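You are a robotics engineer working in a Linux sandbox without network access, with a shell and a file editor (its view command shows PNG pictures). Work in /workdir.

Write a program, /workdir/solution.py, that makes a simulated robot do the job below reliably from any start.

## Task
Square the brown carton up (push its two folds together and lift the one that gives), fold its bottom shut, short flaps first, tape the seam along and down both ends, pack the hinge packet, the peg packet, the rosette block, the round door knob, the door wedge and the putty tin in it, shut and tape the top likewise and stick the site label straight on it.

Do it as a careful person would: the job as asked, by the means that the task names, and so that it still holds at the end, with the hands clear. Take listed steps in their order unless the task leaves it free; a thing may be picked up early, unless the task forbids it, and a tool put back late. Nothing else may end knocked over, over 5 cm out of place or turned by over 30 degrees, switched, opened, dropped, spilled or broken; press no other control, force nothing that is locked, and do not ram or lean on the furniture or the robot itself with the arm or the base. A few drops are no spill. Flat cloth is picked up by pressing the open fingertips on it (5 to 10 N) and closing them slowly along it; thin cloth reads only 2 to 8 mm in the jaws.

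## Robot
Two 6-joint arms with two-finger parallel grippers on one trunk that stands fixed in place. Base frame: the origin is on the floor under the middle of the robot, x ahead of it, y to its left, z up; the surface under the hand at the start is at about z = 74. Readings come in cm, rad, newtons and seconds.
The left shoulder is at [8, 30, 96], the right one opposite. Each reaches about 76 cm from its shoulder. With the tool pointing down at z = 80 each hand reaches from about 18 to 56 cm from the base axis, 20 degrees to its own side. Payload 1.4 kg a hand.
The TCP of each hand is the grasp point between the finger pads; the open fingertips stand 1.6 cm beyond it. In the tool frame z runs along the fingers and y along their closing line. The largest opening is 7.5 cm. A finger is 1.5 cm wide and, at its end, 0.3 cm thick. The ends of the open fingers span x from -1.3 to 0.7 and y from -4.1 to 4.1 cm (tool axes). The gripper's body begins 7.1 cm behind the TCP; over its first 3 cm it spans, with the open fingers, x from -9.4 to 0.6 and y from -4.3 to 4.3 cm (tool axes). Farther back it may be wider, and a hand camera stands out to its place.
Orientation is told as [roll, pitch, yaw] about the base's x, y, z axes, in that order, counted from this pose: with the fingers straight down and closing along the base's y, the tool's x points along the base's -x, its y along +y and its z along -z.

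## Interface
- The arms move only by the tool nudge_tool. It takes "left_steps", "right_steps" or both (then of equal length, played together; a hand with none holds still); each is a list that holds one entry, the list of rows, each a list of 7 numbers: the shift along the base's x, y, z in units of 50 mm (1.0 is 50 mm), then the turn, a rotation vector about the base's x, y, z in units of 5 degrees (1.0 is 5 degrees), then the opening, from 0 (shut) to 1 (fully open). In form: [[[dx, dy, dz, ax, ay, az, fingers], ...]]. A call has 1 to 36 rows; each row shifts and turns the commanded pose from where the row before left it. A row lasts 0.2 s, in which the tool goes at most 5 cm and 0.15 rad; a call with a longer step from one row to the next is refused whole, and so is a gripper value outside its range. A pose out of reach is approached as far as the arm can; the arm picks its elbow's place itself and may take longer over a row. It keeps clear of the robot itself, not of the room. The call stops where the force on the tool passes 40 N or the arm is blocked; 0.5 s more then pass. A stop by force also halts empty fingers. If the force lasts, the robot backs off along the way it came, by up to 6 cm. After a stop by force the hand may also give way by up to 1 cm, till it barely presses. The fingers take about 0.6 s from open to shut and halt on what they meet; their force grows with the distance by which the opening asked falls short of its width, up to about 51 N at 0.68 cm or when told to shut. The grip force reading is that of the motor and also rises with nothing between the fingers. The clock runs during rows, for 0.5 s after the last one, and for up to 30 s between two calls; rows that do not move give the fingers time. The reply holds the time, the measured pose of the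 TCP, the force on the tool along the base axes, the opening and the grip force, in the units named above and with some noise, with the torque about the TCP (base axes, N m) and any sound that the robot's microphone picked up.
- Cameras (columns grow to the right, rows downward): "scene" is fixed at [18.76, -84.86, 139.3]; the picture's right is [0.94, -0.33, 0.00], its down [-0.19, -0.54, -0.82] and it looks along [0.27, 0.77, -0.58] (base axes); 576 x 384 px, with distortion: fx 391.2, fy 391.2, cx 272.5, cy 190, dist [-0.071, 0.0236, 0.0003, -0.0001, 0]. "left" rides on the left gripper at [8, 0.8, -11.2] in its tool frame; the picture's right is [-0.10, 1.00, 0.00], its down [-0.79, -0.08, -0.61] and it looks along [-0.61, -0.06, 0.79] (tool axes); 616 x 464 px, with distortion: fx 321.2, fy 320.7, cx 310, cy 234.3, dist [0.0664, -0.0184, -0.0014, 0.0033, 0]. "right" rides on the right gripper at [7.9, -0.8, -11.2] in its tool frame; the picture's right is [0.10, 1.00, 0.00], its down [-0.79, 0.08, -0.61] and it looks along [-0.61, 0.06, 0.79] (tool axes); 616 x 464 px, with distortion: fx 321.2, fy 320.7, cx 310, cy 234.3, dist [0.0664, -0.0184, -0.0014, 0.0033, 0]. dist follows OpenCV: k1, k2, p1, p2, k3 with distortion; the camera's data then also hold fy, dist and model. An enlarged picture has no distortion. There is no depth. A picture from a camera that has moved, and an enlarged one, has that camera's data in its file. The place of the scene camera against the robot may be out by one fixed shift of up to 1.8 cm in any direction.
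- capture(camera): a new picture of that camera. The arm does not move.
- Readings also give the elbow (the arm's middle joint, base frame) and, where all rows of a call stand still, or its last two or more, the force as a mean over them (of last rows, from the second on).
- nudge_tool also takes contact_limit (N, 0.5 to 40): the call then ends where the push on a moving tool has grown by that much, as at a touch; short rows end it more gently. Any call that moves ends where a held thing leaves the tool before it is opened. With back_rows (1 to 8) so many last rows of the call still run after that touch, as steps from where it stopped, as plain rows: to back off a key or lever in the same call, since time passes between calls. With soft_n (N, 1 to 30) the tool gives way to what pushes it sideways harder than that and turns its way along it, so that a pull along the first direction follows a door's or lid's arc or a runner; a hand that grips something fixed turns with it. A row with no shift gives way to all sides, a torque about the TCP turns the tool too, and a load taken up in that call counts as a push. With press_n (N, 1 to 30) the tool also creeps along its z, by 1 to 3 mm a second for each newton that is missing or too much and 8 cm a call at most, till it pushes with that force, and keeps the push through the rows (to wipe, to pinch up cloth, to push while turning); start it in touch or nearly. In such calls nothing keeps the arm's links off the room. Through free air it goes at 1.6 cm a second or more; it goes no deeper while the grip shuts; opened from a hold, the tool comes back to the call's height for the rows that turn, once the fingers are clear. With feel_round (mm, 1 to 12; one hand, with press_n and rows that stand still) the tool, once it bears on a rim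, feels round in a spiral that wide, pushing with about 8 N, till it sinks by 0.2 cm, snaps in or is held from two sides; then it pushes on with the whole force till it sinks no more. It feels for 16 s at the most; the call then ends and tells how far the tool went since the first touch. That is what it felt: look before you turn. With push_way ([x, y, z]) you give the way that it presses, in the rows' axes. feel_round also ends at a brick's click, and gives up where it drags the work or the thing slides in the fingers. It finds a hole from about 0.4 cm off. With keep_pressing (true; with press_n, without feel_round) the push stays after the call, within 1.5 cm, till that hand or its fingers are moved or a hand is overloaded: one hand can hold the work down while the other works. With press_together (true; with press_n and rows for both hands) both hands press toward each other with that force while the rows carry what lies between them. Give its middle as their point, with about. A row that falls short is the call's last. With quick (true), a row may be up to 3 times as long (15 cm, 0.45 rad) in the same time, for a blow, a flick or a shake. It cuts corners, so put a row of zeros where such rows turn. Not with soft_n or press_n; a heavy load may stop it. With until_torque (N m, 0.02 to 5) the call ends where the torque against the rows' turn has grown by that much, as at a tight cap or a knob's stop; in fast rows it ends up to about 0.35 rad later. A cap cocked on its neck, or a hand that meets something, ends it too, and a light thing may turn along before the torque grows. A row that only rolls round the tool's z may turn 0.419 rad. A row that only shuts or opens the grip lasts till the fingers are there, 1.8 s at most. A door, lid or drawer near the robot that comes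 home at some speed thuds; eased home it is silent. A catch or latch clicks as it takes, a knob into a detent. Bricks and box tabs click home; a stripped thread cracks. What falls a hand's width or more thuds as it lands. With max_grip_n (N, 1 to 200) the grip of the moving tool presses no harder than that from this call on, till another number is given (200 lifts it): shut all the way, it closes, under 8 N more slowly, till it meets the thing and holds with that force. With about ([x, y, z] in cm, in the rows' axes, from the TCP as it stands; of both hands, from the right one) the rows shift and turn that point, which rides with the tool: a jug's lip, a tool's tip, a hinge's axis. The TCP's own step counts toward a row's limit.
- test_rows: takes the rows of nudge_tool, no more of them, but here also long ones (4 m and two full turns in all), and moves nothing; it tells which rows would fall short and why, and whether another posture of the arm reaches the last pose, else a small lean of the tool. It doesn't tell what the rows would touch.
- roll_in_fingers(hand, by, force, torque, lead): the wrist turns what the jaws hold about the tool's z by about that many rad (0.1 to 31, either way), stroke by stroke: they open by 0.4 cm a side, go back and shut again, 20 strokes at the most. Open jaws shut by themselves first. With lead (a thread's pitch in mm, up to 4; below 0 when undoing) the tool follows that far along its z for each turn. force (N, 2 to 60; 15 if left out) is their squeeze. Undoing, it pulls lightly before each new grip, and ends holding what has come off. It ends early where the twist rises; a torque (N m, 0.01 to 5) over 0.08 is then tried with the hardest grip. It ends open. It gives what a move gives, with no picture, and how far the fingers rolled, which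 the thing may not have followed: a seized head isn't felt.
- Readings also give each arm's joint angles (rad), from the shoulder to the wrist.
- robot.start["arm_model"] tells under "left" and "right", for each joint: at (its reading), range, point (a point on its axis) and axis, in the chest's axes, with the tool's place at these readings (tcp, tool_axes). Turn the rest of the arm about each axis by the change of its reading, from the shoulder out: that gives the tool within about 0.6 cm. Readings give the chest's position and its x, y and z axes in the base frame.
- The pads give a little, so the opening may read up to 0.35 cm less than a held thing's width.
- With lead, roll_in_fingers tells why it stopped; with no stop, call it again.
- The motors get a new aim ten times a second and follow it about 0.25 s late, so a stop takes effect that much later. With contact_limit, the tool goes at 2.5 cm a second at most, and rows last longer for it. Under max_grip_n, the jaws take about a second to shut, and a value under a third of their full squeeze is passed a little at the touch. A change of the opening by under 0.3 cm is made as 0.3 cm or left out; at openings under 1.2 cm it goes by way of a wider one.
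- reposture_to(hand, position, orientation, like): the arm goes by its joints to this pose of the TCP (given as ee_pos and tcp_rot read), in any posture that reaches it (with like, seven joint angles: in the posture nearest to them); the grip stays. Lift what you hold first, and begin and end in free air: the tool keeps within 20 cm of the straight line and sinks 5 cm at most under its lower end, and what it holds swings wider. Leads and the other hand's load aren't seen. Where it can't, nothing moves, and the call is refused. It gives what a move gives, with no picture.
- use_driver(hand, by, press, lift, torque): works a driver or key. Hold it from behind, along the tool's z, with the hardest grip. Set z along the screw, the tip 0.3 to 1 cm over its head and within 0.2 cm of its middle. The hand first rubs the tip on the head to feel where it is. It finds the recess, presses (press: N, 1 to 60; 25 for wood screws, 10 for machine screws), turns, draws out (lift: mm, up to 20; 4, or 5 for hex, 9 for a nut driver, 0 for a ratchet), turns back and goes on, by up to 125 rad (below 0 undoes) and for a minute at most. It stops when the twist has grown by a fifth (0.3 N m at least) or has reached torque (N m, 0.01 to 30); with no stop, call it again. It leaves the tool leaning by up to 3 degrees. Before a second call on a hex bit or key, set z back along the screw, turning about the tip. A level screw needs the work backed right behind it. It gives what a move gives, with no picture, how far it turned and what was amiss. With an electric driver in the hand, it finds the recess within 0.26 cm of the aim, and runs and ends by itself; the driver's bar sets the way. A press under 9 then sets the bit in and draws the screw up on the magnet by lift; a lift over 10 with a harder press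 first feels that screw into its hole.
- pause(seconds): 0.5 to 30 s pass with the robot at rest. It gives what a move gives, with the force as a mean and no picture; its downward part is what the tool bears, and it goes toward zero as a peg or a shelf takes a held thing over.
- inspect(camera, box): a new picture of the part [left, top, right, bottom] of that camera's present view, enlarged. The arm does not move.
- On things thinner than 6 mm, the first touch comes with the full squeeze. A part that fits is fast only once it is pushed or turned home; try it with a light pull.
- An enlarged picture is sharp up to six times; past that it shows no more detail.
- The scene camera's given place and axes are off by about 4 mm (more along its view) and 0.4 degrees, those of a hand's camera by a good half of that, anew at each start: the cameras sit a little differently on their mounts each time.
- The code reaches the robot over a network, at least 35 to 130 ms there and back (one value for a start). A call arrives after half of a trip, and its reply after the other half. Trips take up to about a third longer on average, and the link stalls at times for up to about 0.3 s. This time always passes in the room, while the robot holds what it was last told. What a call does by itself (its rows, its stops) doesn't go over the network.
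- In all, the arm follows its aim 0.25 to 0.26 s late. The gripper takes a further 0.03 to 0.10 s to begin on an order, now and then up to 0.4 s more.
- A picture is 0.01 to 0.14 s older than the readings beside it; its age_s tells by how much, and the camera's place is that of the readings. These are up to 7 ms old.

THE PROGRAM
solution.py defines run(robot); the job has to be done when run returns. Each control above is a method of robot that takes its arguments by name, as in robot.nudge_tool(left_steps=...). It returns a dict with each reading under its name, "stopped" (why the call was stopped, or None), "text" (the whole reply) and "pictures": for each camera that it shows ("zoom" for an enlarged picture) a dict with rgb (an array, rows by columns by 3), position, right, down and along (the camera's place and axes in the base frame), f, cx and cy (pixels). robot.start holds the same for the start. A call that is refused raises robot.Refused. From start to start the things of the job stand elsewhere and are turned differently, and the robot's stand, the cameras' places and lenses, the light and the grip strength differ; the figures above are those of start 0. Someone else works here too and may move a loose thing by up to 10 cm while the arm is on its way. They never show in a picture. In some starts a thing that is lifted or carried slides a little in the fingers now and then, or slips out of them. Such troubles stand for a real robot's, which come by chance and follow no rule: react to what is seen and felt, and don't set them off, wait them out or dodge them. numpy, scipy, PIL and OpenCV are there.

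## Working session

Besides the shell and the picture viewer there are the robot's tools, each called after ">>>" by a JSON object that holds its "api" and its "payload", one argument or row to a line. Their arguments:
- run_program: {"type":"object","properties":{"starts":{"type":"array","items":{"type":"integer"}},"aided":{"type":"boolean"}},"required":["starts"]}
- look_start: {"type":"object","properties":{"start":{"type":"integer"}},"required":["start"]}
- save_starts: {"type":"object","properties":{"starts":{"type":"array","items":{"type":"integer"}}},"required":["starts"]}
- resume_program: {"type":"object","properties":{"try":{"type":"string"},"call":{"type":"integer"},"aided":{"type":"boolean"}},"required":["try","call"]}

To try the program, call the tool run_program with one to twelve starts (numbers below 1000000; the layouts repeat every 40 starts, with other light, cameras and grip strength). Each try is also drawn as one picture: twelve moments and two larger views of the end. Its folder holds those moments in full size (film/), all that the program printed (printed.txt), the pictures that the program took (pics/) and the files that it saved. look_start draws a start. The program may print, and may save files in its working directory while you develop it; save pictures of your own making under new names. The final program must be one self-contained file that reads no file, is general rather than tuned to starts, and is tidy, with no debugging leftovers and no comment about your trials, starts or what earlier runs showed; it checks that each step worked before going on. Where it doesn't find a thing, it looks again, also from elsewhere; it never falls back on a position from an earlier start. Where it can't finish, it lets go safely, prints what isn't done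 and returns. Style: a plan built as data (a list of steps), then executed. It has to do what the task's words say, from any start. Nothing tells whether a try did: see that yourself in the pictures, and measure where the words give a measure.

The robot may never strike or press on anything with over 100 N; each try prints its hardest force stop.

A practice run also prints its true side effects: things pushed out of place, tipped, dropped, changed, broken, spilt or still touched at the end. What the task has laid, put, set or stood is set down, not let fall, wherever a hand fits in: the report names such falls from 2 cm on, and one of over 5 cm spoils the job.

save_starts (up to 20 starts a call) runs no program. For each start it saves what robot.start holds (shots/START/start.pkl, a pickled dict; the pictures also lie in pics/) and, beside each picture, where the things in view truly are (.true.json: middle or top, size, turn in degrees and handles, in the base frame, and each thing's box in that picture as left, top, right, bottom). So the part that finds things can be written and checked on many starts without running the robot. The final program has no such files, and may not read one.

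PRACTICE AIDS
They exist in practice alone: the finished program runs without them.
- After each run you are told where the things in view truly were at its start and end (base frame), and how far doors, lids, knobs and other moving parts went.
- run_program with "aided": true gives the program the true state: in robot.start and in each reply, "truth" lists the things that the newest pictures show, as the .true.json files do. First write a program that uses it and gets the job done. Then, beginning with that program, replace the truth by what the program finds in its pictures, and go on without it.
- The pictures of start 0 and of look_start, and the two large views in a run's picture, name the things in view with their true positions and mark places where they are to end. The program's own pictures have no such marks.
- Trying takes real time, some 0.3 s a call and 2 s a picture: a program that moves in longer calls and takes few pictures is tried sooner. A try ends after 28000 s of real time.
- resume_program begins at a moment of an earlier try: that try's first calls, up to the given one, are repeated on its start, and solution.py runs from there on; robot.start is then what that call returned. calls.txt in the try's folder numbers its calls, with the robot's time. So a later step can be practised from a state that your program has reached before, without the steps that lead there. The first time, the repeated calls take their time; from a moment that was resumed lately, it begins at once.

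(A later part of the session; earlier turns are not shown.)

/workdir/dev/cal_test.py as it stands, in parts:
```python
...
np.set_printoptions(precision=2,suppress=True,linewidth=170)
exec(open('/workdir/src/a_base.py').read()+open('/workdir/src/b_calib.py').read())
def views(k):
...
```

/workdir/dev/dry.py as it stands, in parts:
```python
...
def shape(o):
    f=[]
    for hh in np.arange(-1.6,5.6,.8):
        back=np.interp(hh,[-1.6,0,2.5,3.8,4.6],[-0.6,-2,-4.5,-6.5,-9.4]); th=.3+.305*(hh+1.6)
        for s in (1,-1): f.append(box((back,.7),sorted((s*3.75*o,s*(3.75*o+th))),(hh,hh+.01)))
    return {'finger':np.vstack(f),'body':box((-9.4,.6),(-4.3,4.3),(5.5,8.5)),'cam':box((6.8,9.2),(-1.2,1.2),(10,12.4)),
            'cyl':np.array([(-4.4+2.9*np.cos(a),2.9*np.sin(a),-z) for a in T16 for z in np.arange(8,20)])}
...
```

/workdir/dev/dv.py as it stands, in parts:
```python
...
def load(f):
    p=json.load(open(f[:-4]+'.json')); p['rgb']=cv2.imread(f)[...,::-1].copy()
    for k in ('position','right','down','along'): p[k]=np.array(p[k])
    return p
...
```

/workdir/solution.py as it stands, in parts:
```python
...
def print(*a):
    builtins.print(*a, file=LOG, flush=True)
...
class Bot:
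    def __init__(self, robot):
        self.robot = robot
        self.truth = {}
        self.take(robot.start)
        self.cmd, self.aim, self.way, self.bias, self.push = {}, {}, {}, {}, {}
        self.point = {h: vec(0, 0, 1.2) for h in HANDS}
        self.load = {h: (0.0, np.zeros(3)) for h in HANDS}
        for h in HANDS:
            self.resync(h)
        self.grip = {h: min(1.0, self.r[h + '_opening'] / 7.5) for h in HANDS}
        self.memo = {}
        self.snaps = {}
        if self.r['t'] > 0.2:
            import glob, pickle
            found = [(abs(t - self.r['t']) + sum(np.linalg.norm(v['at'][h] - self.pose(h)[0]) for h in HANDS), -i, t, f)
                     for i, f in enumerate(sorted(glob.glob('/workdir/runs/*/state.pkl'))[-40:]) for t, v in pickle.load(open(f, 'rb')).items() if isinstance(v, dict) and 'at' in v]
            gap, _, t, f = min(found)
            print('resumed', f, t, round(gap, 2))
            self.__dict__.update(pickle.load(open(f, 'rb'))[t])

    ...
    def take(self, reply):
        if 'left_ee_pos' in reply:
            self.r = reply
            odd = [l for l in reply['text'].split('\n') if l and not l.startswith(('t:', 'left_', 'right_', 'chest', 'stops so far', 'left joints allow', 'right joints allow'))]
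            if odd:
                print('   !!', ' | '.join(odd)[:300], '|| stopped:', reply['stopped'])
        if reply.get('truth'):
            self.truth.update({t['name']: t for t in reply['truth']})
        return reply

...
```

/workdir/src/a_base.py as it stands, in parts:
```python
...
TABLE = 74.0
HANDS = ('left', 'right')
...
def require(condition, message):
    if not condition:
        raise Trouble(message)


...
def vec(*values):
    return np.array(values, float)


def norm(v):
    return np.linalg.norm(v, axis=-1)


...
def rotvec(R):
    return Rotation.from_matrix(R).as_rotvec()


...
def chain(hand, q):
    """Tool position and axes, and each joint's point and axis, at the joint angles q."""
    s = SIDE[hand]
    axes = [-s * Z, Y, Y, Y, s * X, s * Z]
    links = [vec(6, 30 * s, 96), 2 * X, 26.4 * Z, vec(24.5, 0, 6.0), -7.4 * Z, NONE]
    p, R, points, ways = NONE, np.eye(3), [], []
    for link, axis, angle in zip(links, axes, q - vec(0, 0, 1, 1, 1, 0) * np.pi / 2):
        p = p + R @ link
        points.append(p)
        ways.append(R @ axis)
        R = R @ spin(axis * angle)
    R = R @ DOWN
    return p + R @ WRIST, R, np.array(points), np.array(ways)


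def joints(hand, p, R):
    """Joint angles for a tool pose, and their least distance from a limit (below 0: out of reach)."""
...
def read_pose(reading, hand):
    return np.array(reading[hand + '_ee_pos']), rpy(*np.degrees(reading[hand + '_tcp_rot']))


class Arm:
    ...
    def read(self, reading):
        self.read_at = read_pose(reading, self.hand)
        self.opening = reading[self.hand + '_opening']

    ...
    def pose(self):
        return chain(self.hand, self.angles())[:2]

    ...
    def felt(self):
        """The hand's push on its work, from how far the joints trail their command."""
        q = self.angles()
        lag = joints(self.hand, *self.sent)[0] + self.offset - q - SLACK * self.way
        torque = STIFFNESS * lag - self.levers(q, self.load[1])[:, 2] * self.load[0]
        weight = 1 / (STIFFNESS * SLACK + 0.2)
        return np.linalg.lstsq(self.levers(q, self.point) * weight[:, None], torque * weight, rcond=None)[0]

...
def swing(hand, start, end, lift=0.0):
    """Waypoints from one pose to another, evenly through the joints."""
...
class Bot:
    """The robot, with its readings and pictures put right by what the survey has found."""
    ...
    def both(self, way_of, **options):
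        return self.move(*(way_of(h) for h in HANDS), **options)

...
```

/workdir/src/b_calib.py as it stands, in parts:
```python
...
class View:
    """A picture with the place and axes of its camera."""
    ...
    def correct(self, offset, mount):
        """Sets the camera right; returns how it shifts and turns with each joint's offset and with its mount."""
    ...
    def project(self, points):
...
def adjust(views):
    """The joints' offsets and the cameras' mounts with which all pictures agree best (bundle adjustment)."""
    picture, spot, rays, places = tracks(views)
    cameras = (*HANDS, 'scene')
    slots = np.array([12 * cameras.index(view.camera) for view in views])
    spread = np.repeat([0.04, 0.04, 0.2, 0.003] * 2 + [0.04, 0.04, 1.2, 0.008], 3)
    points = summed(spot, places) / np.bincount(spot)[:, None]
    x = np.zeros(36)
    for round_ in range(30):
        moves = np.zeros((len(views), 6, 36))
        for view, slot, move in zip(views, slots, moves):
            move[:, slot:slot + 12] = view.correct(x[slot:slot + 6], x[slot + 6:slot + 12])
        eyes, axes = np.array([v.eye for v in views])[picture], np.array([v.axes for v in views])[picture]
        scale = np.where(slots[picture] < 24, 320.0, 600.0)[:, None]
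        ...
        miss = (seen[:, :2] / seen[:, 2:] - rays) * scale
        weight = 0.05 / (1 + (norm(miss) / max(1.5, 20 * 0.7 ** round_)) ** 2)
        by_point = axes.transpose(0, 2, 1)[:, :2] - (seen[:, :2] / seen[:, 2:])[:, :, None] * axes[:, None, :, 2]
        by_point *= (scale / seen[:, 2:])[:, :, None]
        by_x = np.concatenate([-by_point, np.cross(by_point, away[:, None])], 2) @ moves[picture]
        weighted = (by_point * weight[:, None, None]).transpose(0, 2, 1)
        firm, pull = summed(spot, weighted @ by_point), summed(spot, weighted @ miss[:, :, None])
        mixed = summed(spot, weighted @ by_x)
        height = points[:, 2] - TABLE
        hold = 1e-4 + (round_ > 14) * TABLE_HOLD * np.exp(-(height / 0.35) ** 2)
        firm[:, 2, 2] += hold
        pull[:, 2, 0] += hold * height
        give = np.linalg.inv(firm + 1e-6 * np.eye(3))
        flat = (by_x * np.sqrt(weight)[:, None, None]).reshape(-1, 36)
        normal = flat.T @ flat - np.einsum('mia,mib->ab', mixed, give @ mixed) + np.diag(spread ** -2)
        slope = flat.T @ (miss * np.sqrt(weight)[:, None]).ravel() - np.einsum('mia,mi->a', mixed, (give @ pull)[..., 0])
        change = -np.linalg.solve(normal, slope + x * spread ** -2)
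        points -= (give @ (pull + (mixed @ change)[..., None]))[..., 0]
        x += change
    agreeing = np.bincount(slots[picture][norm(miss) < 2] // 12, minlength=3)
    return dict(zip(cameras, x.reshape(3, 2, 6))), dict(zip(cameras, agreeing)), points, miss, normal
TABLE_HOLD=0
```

View /workdir/tmp/m.png

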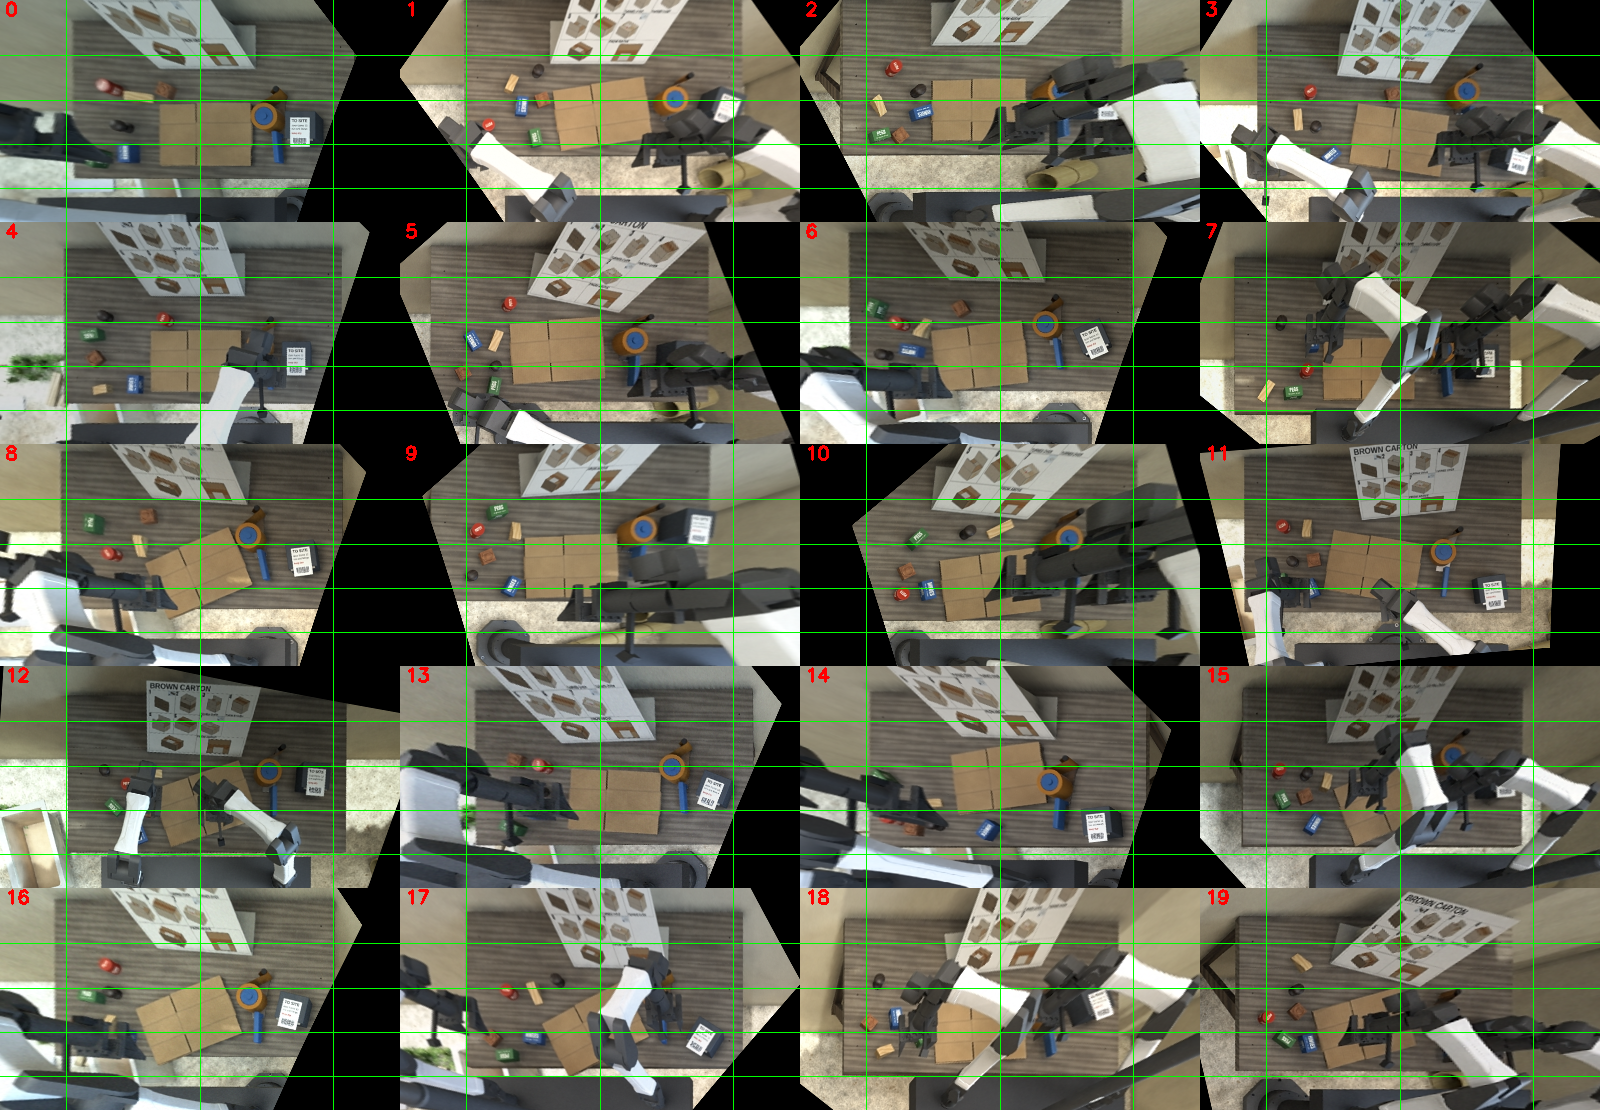

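```bash
cd /workdir
python3 - <<'E'
s=open('/workdir/src/b_calib.py').read()
s=s.replace("""        height = points[:, 2] - TABLE
        hold = 1e-4 + (round_ > 14) * TABLE_HOLD * np.exp(-(height / 0.35) ** 2)
        firm[:, 2, 2] += hold
        pull[:, 2, 0] += hold * height
""","""        firm[:, 2, 2] += 1e-4
        pull[:, 2, 0] += 1e-4 * (points[:, 2] - TABLE)
""").replace("TABLE_HOLD=0\n","").replace("1.2, 0.008]","1.2, 0.012]").replace(", points, miss, normal",", points")
s+='''

SURVEY = [(25, 30, 65, 70, 105, 35), (25, -10, 100, 70, 85, 75), (-25, 15, 115, 65, 45, 95), (10, 10, 125, 10, 55, 75),
          (25, 35, 85, 70, 125, -65), (-20, 25, 60, 75, 85, -90), (20, 20, 75, 75, 75, -70),
          (25, -15, 120, 55, 80, -95), (-20, -5, 125, 40, 90, -45)]
REST = (-25, -15, 115, 65, 90, -20)


def posture(hand, degrees):
    return chain(hand, np.radians(degrees))[:2]


def to_posture(bot, degrees, opening=1.0):
    bot.both(lambda h: [(*pose, opening) for pose in swing(h, bot.arm[h].aim, posture(h, degrees), 3)],
             step=4.5, turn_step=0.14, rest=1)


def close_up(bot, centre, reach):
    """The scene camera's enlarged picture of what lies within reach of a point."""
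    whole = bot.known['whole scene']
    size = np.array(whole.rgb.shape[1::-1])
    half = np.minimum(whole.lens[0, 0] * reach / norm(centre - whole.eye) * size / size[1], size / 2)
    middle = np.clip(np.nan_to_num(whole.project(centre)), half, size - half)
    return bot.look('scene', [*(middle - half), *(middle + half)])


def calibrate(bot):
    """Looks over the table from many postures and finds from the pictures what the readings are off by."""
    views = []
    to_posture(bot, REST)
    bot.known['whole scene'] = bot.look('scene')
    views += [close_up(bot, vec(50, y, TABLE), 19) for y in (36, 5, -30)]
    for degrees in SURVEY:
        to_posture(bot, degrees)
        views += [bot.look(h) for h in HANDS]
    found, agreeing, points = adjust(views)
    require(min(agreeing[h] for h in HANDS) > 150, 'the pictures of the table do not fit together')
    for camera, (offset, mount) in found.items():
        bot.mount[camera] = mount
        if camera in HANDS:
            bot.arm[camera].offset = offset
            bot.arm[camera].aim = bot.arm[camera].pose()
    bot.known['whole scene'].correct(None, bot.mount['scene'])
    bot.known['survey'] = views + [bot.known['whole scene']]
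    note('calib', agreeing, *(np.degrees(found[h][0]) for h in HANDS), found['scene'][1], 'z', np.median(points[np.abs(points[:, 2] - TABLE) < .6, 2]).round(2))
    to_posture(bot, REST)
'''
open('/workdir/src/b_calib.py','w').write(s)
E
cat > dev/aid.py <<'E'


# ================================================================ DEV ONLY
import builtins, copy, glob, pickle, time, traceback
np.set_printoptions(precision=2, suppress=True, linewidth=170, legacy='1.25')
DRY = globals().get('DRY', False)
LOG = open('log.txt', 'w')
def note(*a):
    builtins.print(*[round(float(v), 2) if isinstance(v, (float, np.floating)) else v for v in a], file=LOG, flush=True)
class Proxy:
    def __init__(s, robot):
        s.robot, s.start, s.Refused = robot, robot.start, robot.Refused
        s.truth, s.fresh, s.calls, s.last, s.t, s.reply = {}, {}, 0, 0, robot.start['t'], robot.start
        s.take(robot.start)
    def take(s, r):
        if r.get('truth'):
            s.fresh = {t['name']: t for t in r['truth']}; s.truth.update(s.fresh)
        if 'left_ee_pos' in r:
            s.t, s.last, s.reply = r['t'], s.calls, r
            odd = [l for l in r['text'].split('\n') if l and not l.startswith(('t:', 'left_', 'right_', 'chest', 'stops so far', 'left joints allow', 'right joints allow'))]
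            if odd: note('   !! t=%.0f' % s.t, ' | '.join(odd)[:240], '||', r['stopped'] or '')
        return r
    def __getattr__(s, name):
        def call(**k):
            s.calls += 1
            return s.take(getattr(s.robot, name)(**k))
        return call
VIEWS = []
class DevBot(Bot):
    def look(b, camera, box=None):
        v = Bot.look(b, camera, box)
        v.truth, v.t, v.tag, v.sum = b.robot.fresh, b.robot.t, b.known.get('tag'), int(v.rgb.sum())
        VIEWS.append(v)
        return v
    def solve(b, hand, p, R, opening):
        if DRY: DRY(b, hand, p, R, opening)
        return Bot.solve(b, hand, p, R, opening) if not DRY else joints(hand, p, R)[0]
def show(b, tag='', hands=HANDS):
    for h in hands:
        a = b.arm[h]; p, R = a.pose(); r = b.robot.reply
        note(f"[{tag}] t={b.robot.t:.0f} {h[0]} p={p.round(1)} dp={(p - a.aim[0]).round(1)} dR={np.degrees(rotvec(R @ a.aim[1].T)).round(0)} P={a.felt().round(1)} op={a.opening} gf={r[h + '_gripper_force']}")
def light(v):
    w = copy.copy(v); w.rgb = w.free = None; w.shape = v.rgb.shape if v.rgb is not None else v.shape
    return w.__dict__
def dev_play(robot, plan):
    P = Proxy(robot); b = DevBot(P); first = 0; snaps = {}
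    if P.t > .2:
        found = [(abs(t - P.t) + sum(norm(v['at'][h] - b.arm[h].read_at[0]) for h in HANDS), -i, t, f)
                 for i, f in enumerate(sorted(glob.glob('/workdir/runs/*/index.pkl'))) for t, v in pickle.load(open(f, 'rb')).items()]
        gap, _, t, f = min(found); S = pickle.load(open(f.replace('index', 'state'), 'rb'))[t]
        note('resumed', f, t, gap, S['name'])
        for h in HANDS: b.arm[h].__dict__.update(S['arms'][h])
        b.mount, b.known, first, P.calls, P.truth = S['mount'], S['known'], S['k'] + 1, S['call'], {**S['truth'], **P.truth}
        w = View.__new__(View); w.__dict__.update(b.known['whole scene']); w.rgb = np.zeros(w.shape, np.uint8); b.known['whole scene'] = w
        first = globals().get('FIRST', first)
    try:
        for k, (step, *args) in list(enumerate(plan))[first:]:
            b.known['tag'] = step.__name__; t0 = time.process_time()
            step(b, *args)
            note(f'== {k} {step.__name__} t={P.t:.1f} call={P.last} cpu={time.process_time() - t0:.0f}')
            if DRY: DRY(b, None, step.__name__); continue
            known = {n: light(v) if n == 'whole scene' else v for n, v in b.known.items() if n != 'survey'}
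            snaps[P.t] = copy.deepcopy(dict(at={h: b.arm[h].read_at[0] for h in HANDS}, arms={h: b.arm[h].__dict__ for h in HANDS}, mount=b.mount, known=known, k=k, name=step.__name__, call=P.last, truth=P.truth))
    except Exception as e:
        note('FAILED in', k, step.__name__, 't=%.0f' % P.t, repr(e), '' if isinstance(e, Trouble) else traceback.format_exc()[-600:], '|', ' < '.join(f'{f.name}:{f.lineno}' for f in traceback.extract_tb(e.__traceback__)[:0:-1]))
        if DRY: builtins.print('FAILED in', step.__name__, traceback.format_exc()[-700:] if not isinstance(e, Trouble) else e)
        else: show(b, 'fail'); b.look('scene')
    if not DRY:
        pickle.dump(snaps, open('state.pkl', 'wb')); pickle.dump({t: dict(at=v['at']) for t, v in snaps.items()}, open('index.pkl', 'wb'))
        pickle.dump(dict(views=[light(v) for v in VIEWS], truth=P.truth, offset={h: b.arm[h].offset for h in HANDS}), open('views.pkl', 'wb'))
E
cat > dev/b.sh <<'E'
#!/bin/bash
cd /workdir; cat src/*.py dev/aid.py "$@" > solution.py; python3 -m py_compile solution.py
E
chmod +x dev/b.sh
cat > dev/x1.py <<'E'
def run(robot): dev_play(robot, [(calibrate,)])
E
dev/b.sh dev/x1.py && python3 - <<'E'
import numpy as np,pickle
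exec(open('/workdir/src/a_base.py').read())
print(chain('left',np.radians((-25,-15,115,65,90,-20)))[:2])
for k in range(20):
    S=pickle.load(open(f'/workdir/shots/{k}/start.pkl','rb')); print(k,*[np.round(np.degrees(joints(h,*read_pose(S,h))[0])) for h in HANDS],np.round(S['right_ee_pos']))
E
```

```text
(array([25.81258966, 40.89922317, 98.87358485]), array([[-0.9671754 , -0.0977179 ,  0.23456972],
       [-0.07362382,  0.99126948,  0.10938165],
       [-0.24321035,  0.08852133, -0.96592583]]))
0 [ 1. 14. 94. 72. 90.  1.] [47. 22. 74. 83. 89. 46.] [ 27.  -3. 100.]
1 [-50.  22.  84.  74.  91. -49.] [46. 20. 86. 74. 89. 45.] [27. -4. 96.]
2 [-6.  2. 98. 80. 91. -7.] [51. 29. 73. 78. 89. 50.] [27.  1. 96.]
3 [-56.  21.  85.  74.  90. -55.] [48. 24. 80. 76. 90. 47.] [27. -2. 96.]
4 [-51.   4.  90.  86.  91. -51.] [-15.   7. 103.  71.  90. -15.] [ 31. -38.  95.]
5 [-62.  20.  87.  73.  91. -61.] [54. 35. 63. 81. 90. 53.] [27.  4. 96.]
6 [-10.   3. 107.  70.  90. -11.] [52. 33. 63. 84. 90. 51.] [27.  2. 98.]
7 [-28.  15.  93.  72.  90. -28.] [50. 28. 75. 77. 89. 49.] [27.  0. 96.]
8 [ 13.   9. 100.  71.  90.  13.] [45. 19. 87. 73. 90. 45.] [27. -5. 96.]
9 [-12.  -2. 106.  76.  91. -12.] [53. 35. 64. 81. 89. 52.] [27.  4. 96.]
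10 [  5.  -1. 103.  78.  90.   5.] [48. 24. 80. 76. 90. 47.] [27. -2. 96.]
11 [-16.   7. 102.  70.  90. -17.] [51. 30. 72. 78. 90. 50.] [27.  1. 96.]
12 [10.  4. 97. 78. 91.  9.] [49. 25. 78. 76. 89. 48.] [27. -1. 96.]
13 [  9.   4. 100.  76.  91.   9.] [35. 23. 82. 75. 90. 35.] [32. -8. 96.]
14 [ 9.  4. 91. 85. 90.  8.] [46. 21. 85. 74. 90. 46.] [27. -4. 96.]
15 [-11.   0.  97.  82.  91. -11.] [52. 33. 67. 80. 89. 52.] [27.  3. 96.]
16 [-13.  -2. 100.  82.  91. -14.] [53. 34. 60. 86. 89. 52.] [27.  3. 98.]
17 [ -8.   2. 108.  70.  91.  -8.] [-15.   7. 103.  70.  91. -15.] [ 30. -38.  95.]
18 [-59.   1.  98.  81.  91. -58.] [54. 36. 62. 82. 90. 53.] [27.  5. 96.]
19 [-20.  14.  94.  72.  91. -19.] [51. 30. 71. 78. 90. 50.] [27.  2. 96.]
```

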